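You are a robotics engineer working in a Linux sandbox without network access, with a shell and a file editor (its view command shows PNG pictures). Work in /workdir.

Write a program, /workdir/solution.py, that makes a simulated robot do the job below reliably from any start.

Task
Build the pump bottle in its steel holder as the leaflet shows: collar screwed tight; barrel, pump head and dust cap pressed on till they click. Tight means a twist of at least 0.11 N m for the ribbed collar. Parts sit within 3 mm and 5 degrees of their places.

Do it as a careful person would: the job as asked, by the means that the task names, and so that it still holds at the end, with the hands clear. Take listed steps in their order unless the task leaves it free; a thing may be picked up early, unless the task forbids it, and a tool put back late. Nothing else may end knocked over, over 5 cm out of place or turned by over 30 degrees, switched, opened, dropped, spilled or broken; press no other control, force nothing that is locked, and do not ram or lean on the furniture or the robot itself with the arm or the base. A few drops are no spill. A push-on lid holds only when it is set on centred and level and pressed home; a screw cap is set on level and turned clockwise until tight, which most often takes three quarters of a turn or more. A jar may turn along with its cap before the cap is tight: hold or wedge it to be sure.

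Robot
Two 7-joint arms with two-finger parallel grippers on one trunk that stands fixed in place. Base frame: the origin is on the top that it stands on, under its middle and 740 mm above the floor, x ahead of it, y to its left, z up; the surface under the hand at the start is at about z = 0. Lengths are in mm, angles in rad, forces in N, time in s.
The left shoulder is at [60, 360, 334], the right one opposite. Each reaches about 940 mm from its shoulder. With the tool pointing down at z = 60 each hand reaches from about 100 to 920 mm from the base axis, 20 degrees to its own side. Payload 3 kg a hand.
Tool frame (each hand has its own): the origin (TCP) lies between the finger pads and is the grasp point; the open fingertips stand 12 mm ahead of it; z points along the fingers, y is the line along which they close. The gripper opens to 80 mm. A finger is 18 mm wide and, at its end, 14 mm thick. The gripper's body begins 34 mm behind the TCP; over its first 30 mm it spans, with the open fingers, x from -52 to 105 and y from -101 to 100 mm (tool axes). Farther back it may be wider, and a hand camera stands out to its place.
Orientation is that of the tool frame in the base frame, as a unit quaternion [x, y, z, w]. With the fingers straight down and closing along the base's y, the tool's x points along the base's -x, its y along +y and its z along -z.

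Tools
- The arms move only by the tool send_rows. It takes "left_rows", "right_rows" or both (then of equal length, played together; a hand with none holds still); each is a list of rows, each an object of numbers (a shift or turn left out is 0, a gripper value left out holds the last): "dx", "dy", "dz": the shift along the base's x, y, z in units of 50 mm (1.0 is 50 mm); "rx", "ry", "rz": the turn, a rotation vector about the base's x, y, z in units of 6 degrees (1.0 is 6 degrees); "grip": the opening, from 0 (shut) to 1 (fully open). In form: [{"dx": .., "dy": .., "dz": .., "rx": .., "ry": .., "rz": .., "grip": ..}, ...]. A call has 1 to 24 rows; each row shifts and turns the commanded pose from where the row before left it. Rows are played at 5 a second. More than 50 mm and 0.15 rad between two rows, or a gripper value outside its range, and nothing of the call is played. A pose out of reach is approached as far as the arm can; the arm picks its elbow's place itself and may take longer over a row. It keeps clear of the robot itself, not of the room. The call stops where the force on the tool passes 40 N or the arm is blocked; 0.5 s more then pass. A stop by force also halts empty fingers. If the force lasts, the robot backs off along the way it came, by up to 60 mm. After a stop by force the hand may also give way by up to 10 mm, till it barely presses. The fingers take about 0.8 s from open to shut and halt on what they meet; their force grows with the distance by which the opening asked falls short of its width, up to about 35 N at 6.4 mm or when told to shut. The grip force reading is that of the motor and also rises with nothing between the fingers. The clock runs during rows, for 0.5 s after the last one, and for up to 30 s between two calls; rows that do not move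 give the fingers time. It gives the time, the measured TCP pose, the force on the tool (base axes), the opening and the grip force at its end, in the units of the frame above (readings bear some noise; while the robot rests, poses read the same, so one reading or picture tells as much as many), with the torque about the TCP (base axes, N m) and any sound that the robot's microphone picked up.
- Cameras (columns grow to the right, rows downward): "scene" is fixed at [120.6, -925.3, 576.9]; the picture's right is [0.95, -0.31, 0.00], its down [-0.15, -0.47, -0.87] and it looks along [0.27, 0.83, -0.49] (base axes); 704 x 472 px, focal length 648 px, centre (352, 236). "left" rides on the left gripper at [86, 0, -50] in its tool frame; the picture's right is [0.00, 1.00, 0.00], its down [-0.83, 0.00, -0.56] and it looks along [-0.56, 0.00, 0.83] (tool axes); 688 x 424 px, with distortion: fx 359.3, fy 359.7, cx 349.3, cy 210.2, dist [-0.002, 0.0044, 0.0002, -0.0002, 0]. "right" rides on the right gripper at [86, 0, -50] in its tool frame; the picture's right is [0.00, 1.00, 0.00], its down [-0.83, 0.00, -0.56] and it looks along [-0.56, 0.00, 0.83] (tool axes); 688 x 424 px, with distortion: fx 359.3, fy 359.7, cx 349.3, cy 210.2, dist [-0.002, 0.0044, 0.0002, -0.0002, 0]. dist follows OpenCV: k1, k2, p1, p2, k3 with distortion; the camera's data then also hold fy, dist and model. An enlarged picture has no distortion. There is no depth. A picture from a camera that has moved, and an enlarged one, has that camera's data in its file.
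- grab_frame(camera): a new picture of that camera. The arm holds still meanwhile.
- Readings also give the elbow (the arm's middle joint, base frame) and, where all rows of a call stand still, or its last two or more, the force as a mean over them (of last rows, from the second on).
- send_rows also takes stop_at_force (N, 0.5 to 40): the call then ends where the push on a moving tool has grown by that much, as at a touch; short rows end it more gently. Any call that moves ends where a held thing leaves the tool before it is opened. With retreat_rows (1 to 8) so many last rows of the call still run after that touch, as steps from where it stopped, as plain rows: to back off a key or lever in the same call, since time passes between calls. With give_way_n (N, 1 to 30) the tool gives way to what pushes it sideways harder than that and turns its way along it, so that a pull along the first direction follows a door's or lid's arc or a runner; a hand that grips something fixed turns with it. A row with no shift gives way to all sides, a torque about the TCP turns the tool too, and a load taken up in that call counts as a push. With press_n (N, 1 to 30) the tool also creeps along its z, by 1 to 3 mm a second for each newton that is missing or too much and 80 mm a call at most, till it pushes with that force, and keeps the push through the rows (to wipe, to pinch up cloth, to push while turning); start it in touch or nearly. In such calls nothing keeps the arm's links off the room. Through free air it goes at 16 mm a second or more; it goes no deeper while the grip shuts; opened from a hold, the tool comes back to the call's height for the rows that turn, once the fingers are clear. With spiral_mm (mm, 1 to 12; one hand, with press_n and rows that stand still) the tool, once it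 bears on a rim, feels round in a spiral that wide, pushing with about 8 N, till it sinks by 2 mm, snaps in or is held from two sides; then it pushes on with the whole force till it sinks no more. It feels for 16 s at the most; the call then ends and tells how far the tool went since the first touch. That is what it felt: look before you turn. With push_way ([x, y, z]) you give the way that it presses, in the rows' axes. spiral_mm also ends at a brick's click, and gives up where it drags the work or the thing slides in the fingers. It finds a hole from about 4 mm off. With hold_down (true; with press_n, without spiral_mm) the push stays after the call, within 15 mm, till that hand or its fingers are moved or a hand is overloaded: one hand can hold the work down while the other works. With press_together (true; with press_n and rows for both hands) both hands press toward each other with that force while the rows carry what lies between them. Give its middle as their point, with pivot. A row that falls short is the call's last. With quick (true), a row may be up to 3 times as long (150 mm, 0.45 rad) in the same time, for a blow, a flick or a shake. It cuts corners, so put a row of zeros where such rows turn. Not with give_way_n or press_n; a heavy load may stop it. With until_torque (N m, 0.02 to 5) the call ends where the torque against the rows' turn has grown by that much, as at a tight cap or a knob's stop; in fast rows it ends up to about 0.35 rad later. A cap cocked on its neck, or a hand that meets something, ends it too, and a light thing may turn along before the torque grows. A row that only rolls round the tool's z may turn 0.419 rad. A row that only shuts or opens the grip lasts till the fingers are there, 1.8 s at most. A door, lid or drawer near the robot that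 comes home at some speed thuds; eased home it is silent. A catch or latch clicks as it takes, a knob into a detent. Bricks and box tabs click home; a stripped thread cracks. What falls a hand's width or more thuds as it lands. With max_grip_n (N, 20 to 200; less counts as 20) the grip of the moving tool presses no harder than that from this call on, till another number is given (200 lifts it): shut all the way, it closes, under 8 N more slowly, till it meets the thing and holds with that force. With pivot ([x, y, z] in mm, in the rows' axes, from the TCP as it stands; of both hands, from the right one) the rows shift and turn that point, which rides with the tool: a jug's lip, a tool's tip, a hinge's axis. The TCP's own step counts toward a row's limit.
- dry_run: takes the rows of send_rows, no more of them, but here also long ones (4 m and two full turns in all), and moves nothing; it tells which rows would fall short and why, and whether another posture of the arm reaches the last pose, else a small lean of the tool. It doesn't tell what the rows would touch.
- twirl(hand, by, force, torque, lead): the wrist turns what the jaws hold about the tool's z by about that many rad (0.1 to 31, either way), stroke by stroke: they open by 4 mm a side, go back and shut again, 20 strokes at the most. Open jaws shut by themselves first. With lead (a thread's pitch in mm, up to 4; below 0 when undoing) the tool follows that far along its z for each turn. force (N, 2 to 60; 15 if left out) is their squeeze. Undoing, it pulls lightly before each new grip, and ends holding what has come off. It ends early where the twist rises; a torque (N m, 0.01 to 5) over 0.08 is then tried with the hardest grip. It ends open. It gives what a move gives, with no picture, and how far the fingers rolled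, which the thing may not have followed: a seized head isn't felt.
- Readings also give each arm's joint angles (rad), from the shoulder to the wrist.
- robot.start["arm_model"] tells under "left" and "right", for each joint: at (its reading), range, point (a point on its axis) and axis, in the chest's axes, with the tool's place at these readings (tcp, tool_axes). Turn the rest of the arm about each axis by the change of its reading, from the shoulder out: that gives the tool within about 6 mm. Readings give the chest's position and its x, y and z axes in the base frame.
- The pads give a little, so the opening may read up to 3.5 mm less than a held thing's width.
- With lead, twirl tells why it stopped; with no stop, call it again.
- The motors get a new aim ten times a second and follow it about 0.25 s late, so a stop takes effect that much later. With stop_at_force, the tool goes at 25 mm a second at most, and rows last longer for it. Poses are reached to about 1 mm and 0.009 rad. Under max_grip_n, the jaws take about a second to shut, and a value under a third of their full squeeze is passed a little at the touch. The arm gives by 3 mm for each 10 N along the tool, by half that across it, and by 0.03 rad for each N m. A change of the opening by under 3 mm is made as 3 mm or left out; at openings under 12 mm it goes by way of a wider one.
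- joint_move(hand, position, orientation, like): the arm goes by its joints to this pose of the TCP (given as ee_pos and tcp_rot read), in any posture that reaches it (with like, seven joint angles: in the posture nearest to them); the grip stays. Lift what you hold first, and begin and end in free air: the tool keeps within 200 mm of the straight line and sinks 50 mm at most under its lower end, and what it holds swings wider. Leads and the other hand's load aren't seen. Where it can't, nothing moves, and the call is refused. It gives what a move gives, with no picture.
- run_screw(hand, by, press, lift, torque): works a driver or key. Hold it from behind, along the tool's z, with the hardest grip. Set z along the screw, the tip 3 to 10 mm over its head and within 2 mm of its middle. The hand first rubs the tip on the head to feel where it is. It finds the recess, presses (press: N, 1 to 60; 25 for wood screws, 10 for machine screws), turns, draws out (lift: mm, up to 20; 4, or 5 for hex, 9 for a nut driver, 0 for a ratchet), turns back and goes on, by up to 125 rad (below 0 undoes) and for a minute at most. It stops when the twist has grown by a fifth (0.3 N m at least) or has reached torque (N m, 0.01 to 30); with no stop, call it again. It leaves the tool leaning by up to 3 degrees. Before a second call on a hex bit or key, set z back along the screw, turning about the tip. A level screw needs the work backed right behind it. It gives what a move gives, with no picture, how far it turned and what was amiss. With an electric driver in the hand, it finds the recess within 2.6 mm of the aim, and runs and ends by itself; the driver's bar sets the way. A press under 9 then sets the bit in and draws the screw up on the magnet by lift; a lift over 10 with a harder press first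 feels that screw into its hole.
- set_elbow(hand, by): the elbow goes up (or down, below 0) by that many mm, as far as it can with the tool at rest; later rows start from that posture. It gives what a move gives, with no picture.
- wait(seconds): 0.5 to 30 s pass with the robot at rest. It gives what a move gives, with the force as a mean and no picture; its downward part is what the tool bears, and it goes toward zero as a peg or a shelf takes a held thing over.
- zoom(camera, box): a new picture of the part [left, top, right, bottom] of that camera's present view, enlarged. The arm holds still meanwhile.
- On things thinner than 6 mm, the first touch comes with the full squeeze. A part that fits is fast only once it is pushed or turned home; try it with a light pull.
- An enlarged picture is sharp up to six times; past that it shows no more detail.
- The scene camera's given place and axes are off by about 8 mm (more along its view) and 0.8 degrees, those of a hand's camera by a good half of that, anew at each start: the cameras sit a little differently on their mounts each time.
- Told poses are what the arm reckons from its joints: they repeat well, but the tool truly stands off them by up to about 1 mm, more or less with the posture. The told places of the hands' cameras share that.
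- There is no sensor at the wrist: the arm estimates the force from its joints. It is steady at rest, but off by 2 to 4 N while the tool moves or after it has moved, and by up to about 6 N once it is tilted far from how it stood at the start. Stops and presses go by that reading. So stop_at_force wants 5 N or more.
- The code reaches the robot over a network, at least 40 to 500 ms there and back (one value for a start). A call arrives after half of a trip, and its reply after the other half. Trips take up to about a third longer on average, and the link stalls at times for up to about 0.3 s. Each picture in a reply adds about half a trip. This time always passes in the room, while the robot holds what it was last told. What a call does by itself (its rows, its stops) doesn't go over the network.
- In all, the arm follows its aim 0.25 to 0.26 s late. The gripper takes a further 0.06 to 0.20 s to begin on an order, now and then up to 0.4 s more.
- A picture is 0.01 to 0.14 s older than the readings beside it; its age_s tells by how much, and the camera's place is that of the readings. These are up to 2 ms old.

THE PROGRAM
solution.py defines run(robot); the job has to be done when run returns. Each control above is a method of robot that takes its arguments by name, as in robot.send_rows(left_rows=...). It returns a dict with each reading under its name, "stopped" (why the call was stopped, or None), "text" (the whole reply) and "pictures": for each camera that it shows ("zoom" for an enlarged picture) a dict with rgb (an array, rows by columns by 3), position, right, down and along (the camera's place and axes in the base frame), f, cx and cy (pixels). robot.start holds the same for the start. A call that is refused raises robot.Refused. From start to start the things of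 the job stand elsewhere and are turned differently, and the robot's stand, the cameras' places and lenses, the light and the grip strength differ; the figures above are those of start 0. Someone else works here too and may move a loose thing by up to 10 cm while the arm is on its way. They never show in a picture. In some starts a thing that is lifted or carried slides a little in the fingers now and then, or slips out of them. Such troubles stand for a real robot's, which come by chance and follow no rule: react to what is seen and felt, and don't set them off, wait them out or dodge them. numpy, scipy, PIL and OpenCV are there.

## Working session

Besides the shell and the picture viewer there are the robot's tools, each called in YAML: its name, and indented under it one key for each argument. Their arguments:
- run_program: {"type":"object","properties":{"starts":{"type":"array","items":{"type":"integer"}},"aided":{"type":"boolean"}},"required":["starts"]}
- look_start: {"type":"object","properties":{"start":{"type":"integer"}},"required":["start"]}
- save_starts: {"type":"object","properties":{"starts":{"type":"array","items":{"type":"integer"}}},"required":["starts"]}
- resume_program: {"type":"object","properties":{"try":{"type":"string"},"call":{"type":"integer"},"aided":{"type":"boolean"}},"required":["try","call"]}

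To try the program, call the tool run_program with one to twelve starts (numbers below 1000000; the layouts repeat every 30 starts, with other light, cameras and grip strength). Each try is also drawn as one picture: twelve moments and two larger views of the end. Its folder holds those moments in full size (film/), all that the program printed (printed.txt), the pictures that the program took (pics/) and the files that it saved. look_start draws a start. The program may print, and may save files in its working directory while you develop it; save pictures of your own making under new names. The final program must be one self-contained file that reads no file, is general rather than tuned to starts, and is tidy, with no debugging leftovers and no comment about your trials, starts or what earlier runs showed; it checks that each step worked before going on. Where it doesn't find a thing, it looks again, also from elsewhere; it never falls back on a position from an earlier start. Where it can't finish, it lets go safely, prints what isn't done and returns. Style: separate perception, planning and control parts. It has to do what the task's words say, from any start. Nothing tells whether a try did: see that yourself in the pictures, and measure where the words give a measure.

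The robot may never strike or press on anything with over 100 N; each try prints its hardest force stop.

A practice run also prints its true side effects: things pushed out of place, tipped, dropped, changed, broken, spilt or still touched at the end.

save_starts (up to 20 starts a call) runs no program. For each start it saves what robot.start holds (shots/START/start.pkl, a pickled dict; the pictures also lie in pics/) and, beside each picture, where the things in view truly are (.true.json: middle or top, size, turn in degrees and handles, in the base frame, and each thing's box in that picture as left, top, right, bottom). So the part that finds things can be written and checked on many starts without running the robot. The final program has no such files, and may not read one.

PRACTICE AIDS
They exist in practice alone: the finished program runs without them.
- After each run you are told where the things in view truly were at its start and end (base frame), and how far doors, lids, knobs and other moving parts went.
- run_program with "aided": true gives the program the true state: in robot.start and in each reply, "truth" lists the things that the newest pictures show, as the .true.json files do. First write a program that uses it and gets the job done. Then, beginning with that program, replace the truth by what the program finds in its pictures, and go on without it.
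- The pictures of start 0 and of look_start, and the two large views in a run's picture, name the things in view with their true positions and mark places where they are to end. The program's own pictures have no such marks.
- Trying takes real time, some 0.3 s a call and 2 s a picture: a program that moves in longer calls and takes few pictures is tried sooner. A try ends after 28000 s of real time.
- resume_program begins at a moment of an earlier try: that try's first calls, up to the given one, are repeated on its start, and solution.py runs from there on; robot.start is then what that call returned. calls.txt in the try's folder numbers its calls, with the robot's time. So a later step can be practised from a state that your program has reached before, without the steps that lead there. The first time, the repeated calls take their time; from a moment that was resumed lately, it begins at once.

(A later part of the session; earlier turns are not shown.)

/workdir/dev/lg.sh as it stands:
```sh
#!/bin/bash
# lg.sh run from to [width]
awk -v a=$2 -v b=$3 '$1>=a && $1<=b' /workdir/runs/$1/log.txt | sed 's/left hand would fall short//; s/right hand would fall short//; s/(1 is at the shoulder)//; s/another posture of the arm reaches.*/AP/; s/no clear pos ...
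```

```bash
cd /workdir; cat > dev/ou.sh <<'E'
#!/bin/bash
grep -v "twist\|press \|stroke" /workdir/runs/$1/out.txt | sed -n "/$2/,\$p" | head -${3:-15} | cut -c1-${4:-150}
E
chmod +x dev/ou.sh; dev/ou.sh 032_start9 '-- pump' 8; n=$(grep -m1 -- '-- pump' runs/032_start9/out.txt | awk '{print $4}'); dev/lg.sh 032_start9 $n $((n+75)) | awk 'NR<62'
```

```text
-- pump call 196 clock 246.6 real 314
   #17 206 examine pump [ 283.24 -416.97    9.  ] d [0.6  1.21 0.85] l0.0 s0.39 x0.91 err [0.24 0.03 0.1 ]
   #18 210 still pump [ 282.9  -416.88    9.  ] d [-0.33  0.08  0.  ] l0.0 s0.42 x0.00 err [-0.1   0.12  0.1 ]
Setback: there is no room to put the pump down.
   survey [ 2.19  0.63 -1.92] [-0.18  0.22 -0.28] [-0.   -0.01] hol [ 326 -225   18] l0 s0.45 foo [ 327 -226   34] l0 s0.46 pis [ 327 -227   51] l0 s0
   #19 639 examine barrel [ 328.55 -228.27   37.65] d [ 1.67 -1.53 -0.85] l0.0 s0.20 x0.76 err [ 0.55 -1.27 -0.35]
-- pump call 639 clock 381.0 real 563
   #20 656 examine pump [ 296.94 -426.71   16.38] d [ 0.3   1.22 -0.03] l75.6 s0.45 x1.00 err [-0.21 -0.21  0.12]
196   zoom left 0 [ 334.9 -218.5 178.3] -134.2 -0.2 -0.1 [-0.3, -1.7, 2.7] 0.0
197   dry_run left 5 [ 334.9 -218.5 178.3] -134.2 -0.2 -0.1 [-0.3, -1.7, 2.7] 0.0
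198   sr left 6 [ 291.7 -381.2 120.7] -104.3 -14.7 -0.0 [0.3, 0.4, 0.1] 0.0
199   zoom left 0 [ 291.7 -381.2 120.7] -104.3 -14.7 -0.0 [0.3, 0.4, 0.1] 0.0
200   dry_run left 15 [ 291.7 -381.2 120.7] -104.3 -14.7 -0.0 [0.3, 0.4, 0.1] 0.0 [':row 5, 6, 7, 8, 9, 10, 11, 12, 13, 14, 15 (row 5: X other arm; short by 1.0 mm and 0.
201   dry_run left 16 [ 291.7 -381.2 120.7] -104.3 -14.7 -0.0 [0.3, 0.4, 0.1] 0.0
202   sr left 1 [ 291.9 -381.5 139.8] -104.2 -14.8 0.1 [2.2, -0.7, 1.5] 0.0
203   sr left 24 [ 205.8 -119. 140.9] 130.7 9.3 -0.3 [1.6, -0.3, 1.8] 0.0
204   sr left 15 [ 289.1 -397.3 140.8] 75.6 19.8 0.1 [1.6, 1.8, -0.3] 0.0
205   sr left 1 [ 287.2 -397.3 124.4] 75.9 19.9 -0.3 [1.6, -0.2, -0.9] 0.0
206   zoom left 0 [ 287.2 -397.3 124.4] 75.9 19.9 -0.3 [1.6, -0.2, -0.9] 0.0
207   sr left 1 [ 287.4 -397.4 124.6] 75.9 19.9 -0.3 [1.4, -0.2, -0.8] 38.0
208   dry_run left 5 [ 287.4 -397.4 124.6] 75.9 19.9 -0.3 [1.4, -0.2, -0.8] 38.0
209   sr left 4 [ 283.9 -417.2 90.3] 96.1 20.3 0.2 [1.4, 0.4, 2.0] 38.0
210   zoom left 0 [ 283.9 -417.2 90.3] 96.1 20.3 0.2 [1.4, 0.4, 2.0] 38.0
211   sr left 1 [ 282.2 -416.4 86.3] 95.9 20.3 0.2 [-0.6, -0.2, 2.0] 38.0
212   sr left 2 [ 283.3 -417.2 81.8] 95.9 20.3 0.2 [0.3, 0.6, 1.2] 38.0
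213   sr left 2 [ 283.2 -416.9 77.9] 95.9 20.3 0.2 [-1.6, -0.9, 2.7] 38.0
214   sr left 10 {'F': 8.0} [ 283.9 -416.9 40.3] 95.9 20.3 0.2 [0.3, 0.7, 2.5] 38.0
215   sr left 1 [ 283.9 -417. 40.4] 95.9 20.3 0.2 [0.4, 0.6, 2.7] 23.0
216   sr left 2 [ 283.3 -417.3 70.5] 95.9 20.2 0.2 [1.4, -0.4, -2.0] 23.0
217   dry_run left 11 [ 283.3 -417.3 70.5] 95.9 20.2 0.2 [1.4, -0.4, -2.0] 23.0 [':row 2 (row 2: X other arm; short by 34.0 mm and 0.0 rad; AP
218   dry_run left 17 [ 283.3 -417.3 70.5] 95.9 20.2 0.2 [1.4, -0.4, -2.0] 23.0 [':row 2 (row 2: X other arm; short by 14.0 mm and 0.0 rad; AP
219   dry_run left 15 [ 283.3 -417.3 70.5] 95.9 20.2 0.2 [1.4, -0.4, -2.0] 23.0 [':row 2, 3, 4, 5 (row 2: X other arm; short by 34.0 mm and 0.0 rad; AP
220   dry_run left 19 [ 283.3 -417.3 70.5] 95.9 20.2 0.2 [1.4, -0.4, -2.0] 23.0 [':row 2, 3, 4, 5, 6, 7, 8, 9, 10, 11, 12, 13 (row 2: X other arm; short by 54.0 mm and 0.
221   dry_run left 11 [ 283.3 -417.3 70.5] 95.9 20.2 0.2 [1.4, -0.4, -2.0] 23.0 [':row 2 (row 2: X other arm; short by 34.0 mm and 0.0 rad; AP
222   dry_run left 17 [ 283.3 -417.3 70.5] 95.9 20.2 0.2 [1.4, -0.4, -2.0] 23.0 [':row 2 (row 2: X other arm; short by 14.0 mm and 0.0 rad; AP
223   dry_run left 15 [ 283.3 -417.3 70.5] 95.9 20.2 0.2 [1.4, -0.4, -2.0] 23.0 [':row 2, 3, 4, 5 (row 2: X other arm; short by 34.0 mm and 0.0 rad; AP
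224   dry_run left 19 [ 283.3 -417.3 70.5] 95.9 20.2 0.2 [1.4, -0.4, -2.0] 23.0 [':row 2, 3, 4, 5, 6, 7, 8, 9, 10, 11, 12, 13 (row 2: X other arm; short by 54.0 mm and 0.
225   dry_run left 11 [ 283.3 -417.3 70.5] 95.9 20.2 0.2 [1.4, -0.4, -2.0] 23.0 [':row 2 (row 2: X other arm; short by 14.0 mm and 0.0 rad; AP
226   dry_run left 17 [ 283.3 -417.3 70.5] 95.9 20.2 0.2 [1.4, -0.4, -2.0] 23.0 [':row 2 (row 2: X other arm; short by 14.0 mm and 0.0 rad; AP
227   dry_run left 13 [ 283.3 -417.3 70.5] 95.9 20.2 0.2 [1.4, -0.4, -2.0] 23.0 [':row 2, 3, 4 (row 2: X other arm; short by 54.0 mm and 0.0 rad; AP
228   dry_run left 19 [ 283.3 -417.3 70.5] 95.9 20.2 0.2 [1.4, -0.4, -2.0] 23.0 [':row 2, 3, 4, 5, 6, 7, 8, 9, 10, 11, 12, 13, 14 (row 2: X other arm; short by 54.0 mm an
229   dry_run left 11 [ 283.3 -417.3 70.5] 95.9 20.2 0.2 [1.4, -0.4, -2.0] 23.0 [':row 2 (row 2: X other arm; short by 14.0 mm and 0.0 rad; AP
230   dry_run left 17 [ 283.3 -417.3 70.5] 95.9 20.2 0.2 [1.4, -0.4, -2.0] 23.0 [':row 2 (row 2: X other arm; short by 14.0 mm and 0.0 rad; AP
231   dry_run left 13 [ 283.3 -417.3 70.5] 95.9 20.2 0.2 [1.4, -0.4, -2.0] 23.0 [':row 2, 3, 4 (row 2: X other arm; short by 54.0 mm and 0.0 rad; AP
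232   dry_run left 19 [ 283.3 -417.3 70.5] 95.9 20.2 0.2 [1.4, -0.4, -2.0] 23.0 [':row 2, 3, 4, 5, 6, 7, 8, 9, 10, 11, 12, 13, 14 (row 2: X other arm; short by 54.0 mm an
233   dry_run left 12 [ 283.3 -417.3 70.5] 95.9 20.2 0.2 [1.4, -0.4, -2.0] 23.0 [':row 2 (row 2: X other arm; short by 14.0 mm and 0.0 rad; AP
234   dry_run left 20 [ 283.3 -417.3 70.5] 95.9 20.2 0.2 [1.4, -0.4, -2.0] 23.0 [':row 2 (row 2: X other arm; short by 14.0 mm and 0.0 rad; AP
235   dry_run left 14 [ 283.3 -417.3 70.5] 95.9 20.2 0.2 [1.4, -0.4, -2.0] 23.0 [':row 2, 3, 4 (row 2: X other arm; short by 54.0 mm and 0.0 rad; AP
236   dry_run left 22 [ 283.3 -417.3 70.5] 95.9 20.2 0.2 [1.4, -0.4, -2.0] 23.0 [':row 2, 3, 4, 5, 6, 7, 8, 9, 10, 11, 12, 13, 14, 15, 16, 17 (row 2: X other arm; short b
237   dry_run left 13 [ 283.3 -417.3 70.5] 95.9 20.2 0.2 [1.4, -0.4, -2.0] 23.0 [':row 2 (row 2: X other arm; short by 14.0 mm and 0.0 rad; AP
238   dry_run left 21 [ 283.3 -417.3 70.5] 95.9 20.2 0.2 [1.4, -0.4, -2.0] 23.0 [':row 2 (row 2: X other arm; short by 14.0 mm and 0.0 rad; AP
239   dry_run left 15 [ 283.3 -417.3 70.5] 95.9 20.2 0.2 [1.4, -0.4, -2.0] 23.0 [':row 2, 3, 4 (row 2: X other arm; short by 54.0 mm and 0.0 rad; AP
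240   dry_run left 23 [ 283.3 -417.3 70.5] 95.9 20.2 0.2 [1.4, -0.4, -2.0] 23.0 [':row 2, 3, 4, 5, 6, 7, 8, 9, 10, 11, 12, 13, 14, 15, 16, 17, 18, 19 (row 2: X other arm;
241   dry_run left 11 [ 283.3 -417.3 70.5] 95.9 20.2 0.2 [1.4, -0.4, -2.0] 23.0 [':row 2 (row 2: X other arm; short by 34.0 mm and 0.0 rad; AP
242   dry_run left 14 [ 283.3 -417.3 70.5] 95.9 20.2 0.2 [1.4, -0.4, -2.0] 23.0 [':row 2 (row 2: X other arm; short by 14.0 mm and 0.0 rad; AP
243   dry_run left 15 [ 283.3 -417.3 70.5] 95.9 20.2 0.2 [1.4, -0.4, -2.0] 23.0 [':row 2, 3, 4, 5, 6, 7, 8, 9, 10, 11, 12 (row 2: X other arm; short by 34.0 mm and 0.0 ra
244   dry_run left 16 [ 283.3 -417.3 70.5] 95.9 20.2 0.2 [1.4, -0.4, -2.0] 23.0 [':row 2, 3, 4, 5, 6, 7, 8, 9, 10, 11, 12, 13, 14, 15 (row 2: X other arm; short by 54.0 m
245   dry_run left 11 [ 283.3 -417.3 70.5] 95.9 20.2 0.2 [1.4, -0.4, -2.0] 23.0 [':row 2 (row 2: X other arm; short by 34.0 mm and 0.0 rad; AP
246   dry_run left 14 [ 283.3 -417.3 70.5] 95.9 20.2 0.2 [1.4, -0.4, -2.0] 23.0 [':row 2 (row 2: X other arm; short by 14.0 mm and 0.0 rad; AP
247   dry_run left 15 [ 283.3 -417.3 70.5] 95.9 20.2 0.2 [1.4, -0.4, -2.0] 23.0 [':row 2, 3, 4, 5, 6, 7, 8, 9, 10, 11, 12 (row 2: X other arm; short by 34.0 mm and 0.0 ra
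248   dry_run left 16 [ 283.3 -417.3 70.5] 95.9 20.2 0.2 [1.4, -0.4, -2.0] 23.0 [':row 2, 3, 4, 5, 6, 7, 8, 9, 10, 11, 12, 13, 14, 15 (row 2: X other arm; short by 54.0 m
249   dry_run left 11 [ 283.3 -417.3 70.5] 95.9 20.2 0.2 [1.4, -0.4, -2.0] 23.0 [':row 2 (row 2: X other arm; short by 34.0 mm and 0.0 rad; AP
250   dry_run left 15 [ 283.3 -417.3 70.5] 95.9 20.2 0.2 [1.4, -0.4, -2.0] 23.0 [':row 2 (row 2: X other arm; short by 14.0 mm and 0.0 rad; AP
251   dry_run left 15 [ 283.3 -417.3 70.5] 95.9 20.2 0.2 [1.4, -0.4, -2.0] 23.0 [':row 2, 3, 4, 5, 6, 7, 8, 9, 10, 11, 12, 13 (row 2: X other arm; short by 34.0 mm and 0.
252   dry_run left 17 [ 283.3 -417.3 70.5] 95.9 20.2 0.2 [1.4, -0.4, -2.0] 23.0 [':row 2, 3, 4, 5, 6, 7, 8, 9, 10, 11, 12, 13, 14, 15, 16 (row 2: X other arm; short by 54
253   dry_run left 11 [ 283.3 -417.3 70.5] 95.9 20.2 0.2 [1.4, -0.4, -2.0] 23.0 [':row 2 (row 2: X other arm; short by 34.0 mm and 0.0 rad; AP
254   dry_run left 16 [ 283.3 -417.3 70.5] 95.9 20.2 0.2 [1.4, -0.4, -2.0] 23.0 [':row 2 (row 2: X other arm; short by 14.0 mm and 0.0 rad; AP
255   dry_run left 15 [ 283.3 -417.3 70.5] 95.9 20.2 0.2 [1.4, -0.4, -2.0] 23.0 [':row 2, 3, 4, 5, 6, 7, 8, 9, 10, 11, 12, 13 (row 2: X other arm; short by 34.0 mm and 0.
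256   dry_run left 18 [ 283.3 -417.3 70.5] 95.9 20.2 0.2 [1.4, -0.4, -2.0] 23.0 [':row 2, 3, 4, 5, 6, 7, 8, 9, 10, 11, 12, 13, 14, 15, 16, 17 (row 2: X other arm; short b
```

```bash
cd /workdir && cat build.sh && wc -l src/*.py dev/tail.py && cat src/00_parts.py
```

```text
#!/bin/bash
# build.sh [dev [resume-state]]
cd /workdir; cat src/*.py > solution.py
if [ "$1" = dev ]; then cat dev/tail.py >> solution.py; echo "RESUME='$2'" >> solution.py; fi
python -m py_compile solution.py && python -m pyflakes solution.py 2>/dev/null; wc -l solution.py
   175 src/00_parts.py
   516 src/10_perception.py
   617 src/20_planning.py
   705 src/30_control.py
    67 dev/tail.py
  2080 total
"""Builds the pump bottle in its steel holder.

The file has four parts: the kit (what the parts look like and how they go together),
perception, planning and control. Lengths are in mm and forces in N. Every part is a solid
of revolution, so its pose is the middle of its base and the direction of its axis.
"""
from contextlib import suppress
from dataclasses import dataclass, field, replace
from functools import cached_property, partial
from itertools import combinations, islice, product

import cv2
import numpy as np
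from scipy.optimize import least_squares
from scipy.spatial import cKDTree
from scipy.spatial.transform import Rotation

X, Y, UP = np.eye(3)
BOARD_TOP = 9.0


def unit(v):
    v = np.asarray(v, float)
    return v / np.maximum(np.linalg.norm(v, axis=-1, keepdims=True), 1e-9)


def square_to(axis):
    return unit(np.cross(axis, X if abs(axis[0]) < 0.7 else Y))


def angle_between(a, b):
    return np.degrees(np.arccos(np.clip(unit(a) @ unit(b), -1, 1)))


def heading(angle):
    """The level unit vector that points the given number of degrees to the left of ahead."""
    return np.array([np.cos(np.radians(angle)), np.sin(np.radians(angle)), 0.0])


def bearing(v):
    return float(np.degrees(np.arctan2(v[1], v[0])))


def wrap(angle):
    return (angle + 180.0) % 360.0 - 180.0


def level_distance(a, b):
    return float(np.hypot(a[0] - b[0], a[1] - b[1]))


# ======================================================================================
# The kit
# ======================================================================================

@dataclass(frozen=True)
class Kind:
    name: str
    profile: tuple          # half section as (radius, height) corners
    tint: tuple             # (log red/green, log blue/green) against a neutral grey
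    clear: bool = False     # whether one can see through it
    seat: float = 0.0       # height of its base over the holder's base once it is in place
    hold: float = 0.0       # height of the grasp point over its base, from straight above
    waist: float = 0.0      # the same for a slanted grasp
    width: float = 0.0      # its width between the pads
    rest: float = 0.0       # how far over its seat it stands before it is pressed or screwed
    least_score: float = 0.15   # the share of its outline that close views show at least

    @cached_property
    def height(self):
        return max(h for _, h in self.profile)

    @cached_property
    def radius(self):
        return max(r for r, _ in self.profile)

    @property
    def girth(self):
        return 2 * self.radius

    @cached_property
    def least_width(self):
        """The narrowest place that the pads may close on."""
        return 2 * min(r for r, _, _ in self.drums if r > 5)

    @cached_property
    def footing(self):
        """The radius of the rim that it stands on."""
        return max(r for r, h in self.profile if h == 0)

    def depth(self, axes):
        """How far its lowest point lies under its base when it points along each of the axes."""
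        r, h = np.array(self.profile).T
        return (r * np.hypot(axes[..., :1], axes[..., 1:2]) - h * axes[..., 2:]).max(-1)

    @cached_property
    def drums(self):
        """Cylinders (radius, bottom, top) that enclose it together."""
        levels, drums = sorted({h for _, h in self.profile}), []
        sides = list(zip(self.profile, self.profile[1:] + self.profile[:1]))
        for low, high in zip(levels, levels[1:]):
            r = max(max(a[0], b[0]) for a, b in sides if min(a[1], b[1]) <= low < max(a[1], b[1]))
            if drums and abs(drums[-1][0] - r) < 1.5:
                r, low = max(r, drums[-1][0]), drums.pop()[1]
            drums.append((r, low, high))
        return drums


GREY, WOOD, BROWN = (0.02, -0.03), (0.12, -0.19), (0.2, -0.36)
SALMON, TEAL, GOLD = (0.5, -0.14), (-0.6, 0.03), (0.27, -0.62)

HOLDER = Kind("holder", ((0, 0), (40, 0), (40, 17), (39, 18), (22, 18), (20.7, 16.7), (20.7, 10),
                         (0, 10)), GREY)
RING = Kind("ring", ((8, 0), (14, 0), (14, 14), (8, 14)), BROWN, least_score=0.12)
FOOT = Kind("foot", ((0, 0), (20, 0), (20, 18.2), (16.4, 18.2), (16.4, 23.2), (15.2, 24.4),
                     (2.4, 24.4), (2.4, 28.2), (1.5, 29.3), (0, 29.3)), SALMON,
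            seat=10, hold=23, waist=13, width=40, least_score=0.2)
PISTON = Kind("piston", ((0, 6), (3, 6), (3, 1.2), (4.2, 0), (16, 0), (16, 13.4), (14.6, 15),
                         (0, 15)), TEAL,
              seat=34, hold=15, waist=8, width=32, least_score=0.2)
BARREL = Kind("barrel", ((16.7, 0), (20, 0), (20, 77.2), (19.2, 78), (12.5, 78), (12.5, 90),
                         (9.4, 90), (8.5, 89), (8.5, 74), (16.7, 74)), GREY, clear=True,
              seat=28, hold=78, waist=60, width=40, rest=4.5, least_score=0.13)
PUMP = Kind("pump", ((0, 0), (7, 0), (7.8, 2.5), (7.8, 20), (12.1, 20), (12.1, 22.7), (7, 22.7),
                     (7, 33.3), (6.2, 34.3), (2.5, 34.3), (2.5, 45.3), (1.7, 46.2), (0, 46.2)), GREY,
            seat=98, hold=37, waist=31, width=14, least_score=0.19)
COLLAR = Kind("collar", ((13, 0), (20, 0), (20, 17.3), (16.6, 17.3), (16.6, 23), (15.8, 23.9),
                         (12.8, 23.9), (12.8, 17.3), (7.6, 17.3), (7.6, 15.3), (13, 15.3)), GOLD,
              seat=106, hold=17, waist=11, width=40, rest=4.5, least_score=0.17)
HEAD = Kind("head", ((0, 16), (2.7, 16), (2.7, 0), (12, 0), (12, 24.4), (10.6, 26), (0, 26)), SALMON,
            seat=127.5, hold=22, waist=14, width=24, rest=5.5, least_score=0.2)
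CAP = Kind("cap", ((17, 0), (20, 0), (20, 34.5), (18.6, 36), (0, 36), (0, 33), (17, 33)), GREY, clear=True,
           seat=124, hold=33, waist=21, width=40, rest=1.0, least_score=0.15)

STEPS = (FOOT, PISTON, BARREL, PUMP, COLLAR, HEAD, CAP)
THREAD_PITCH = 3.0
TIGHT = 0.11                # N m


@dataclass
class Thing:
    """A part at a pose, with the score (0 to 1) by which the pictures support it."""
    kind: Kind
    base: np.ndarray
    axis: np.ndarray = field(default_factory=UP.copy)
    score: float = 0.0

    def at(self, height):
        return self.base + height * self.axis

    @property
    def middle(self):
        return self.at(self.kind.height / 2)

    @property
    def lean(self):
        return float(angle_between(self.axis, UP))

    def distance(self, points):
        """From the part's outside to the points; below 0 within it."""
        offset = points - self.base
        along = offset @ self.axis
        aside = np.sqrt(np.maximum((offset ** 2).sum(-1) - along ** 2, 0))
        gaps = [(aside - max(r, 5.0), np.maximum(low - along, along - high))
                for r, low, high in self.kind.drums]
        return np.min([np.hypot(np.maximum(a, 0), np.maximum(b, 0)) + np.minimum(np.maximum(a, b), 0)
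                       for a, b in gaps], 0)

    def skin(self):
        """Points on the part's outside."""
        first = square_to(self.axis)
        angles = np.radians(np.arange(0, 360, 22.5))[:, None]
        ring = np.cos(angles) * first + np.sin(angles) * np.cross(self.axis, first)
        return np.vstack([self.at(h) + r * ring for r, low, high in self.kind.drums
                          for h in np.linspace(low, high, int((high - low) / 10) + 2)])
```

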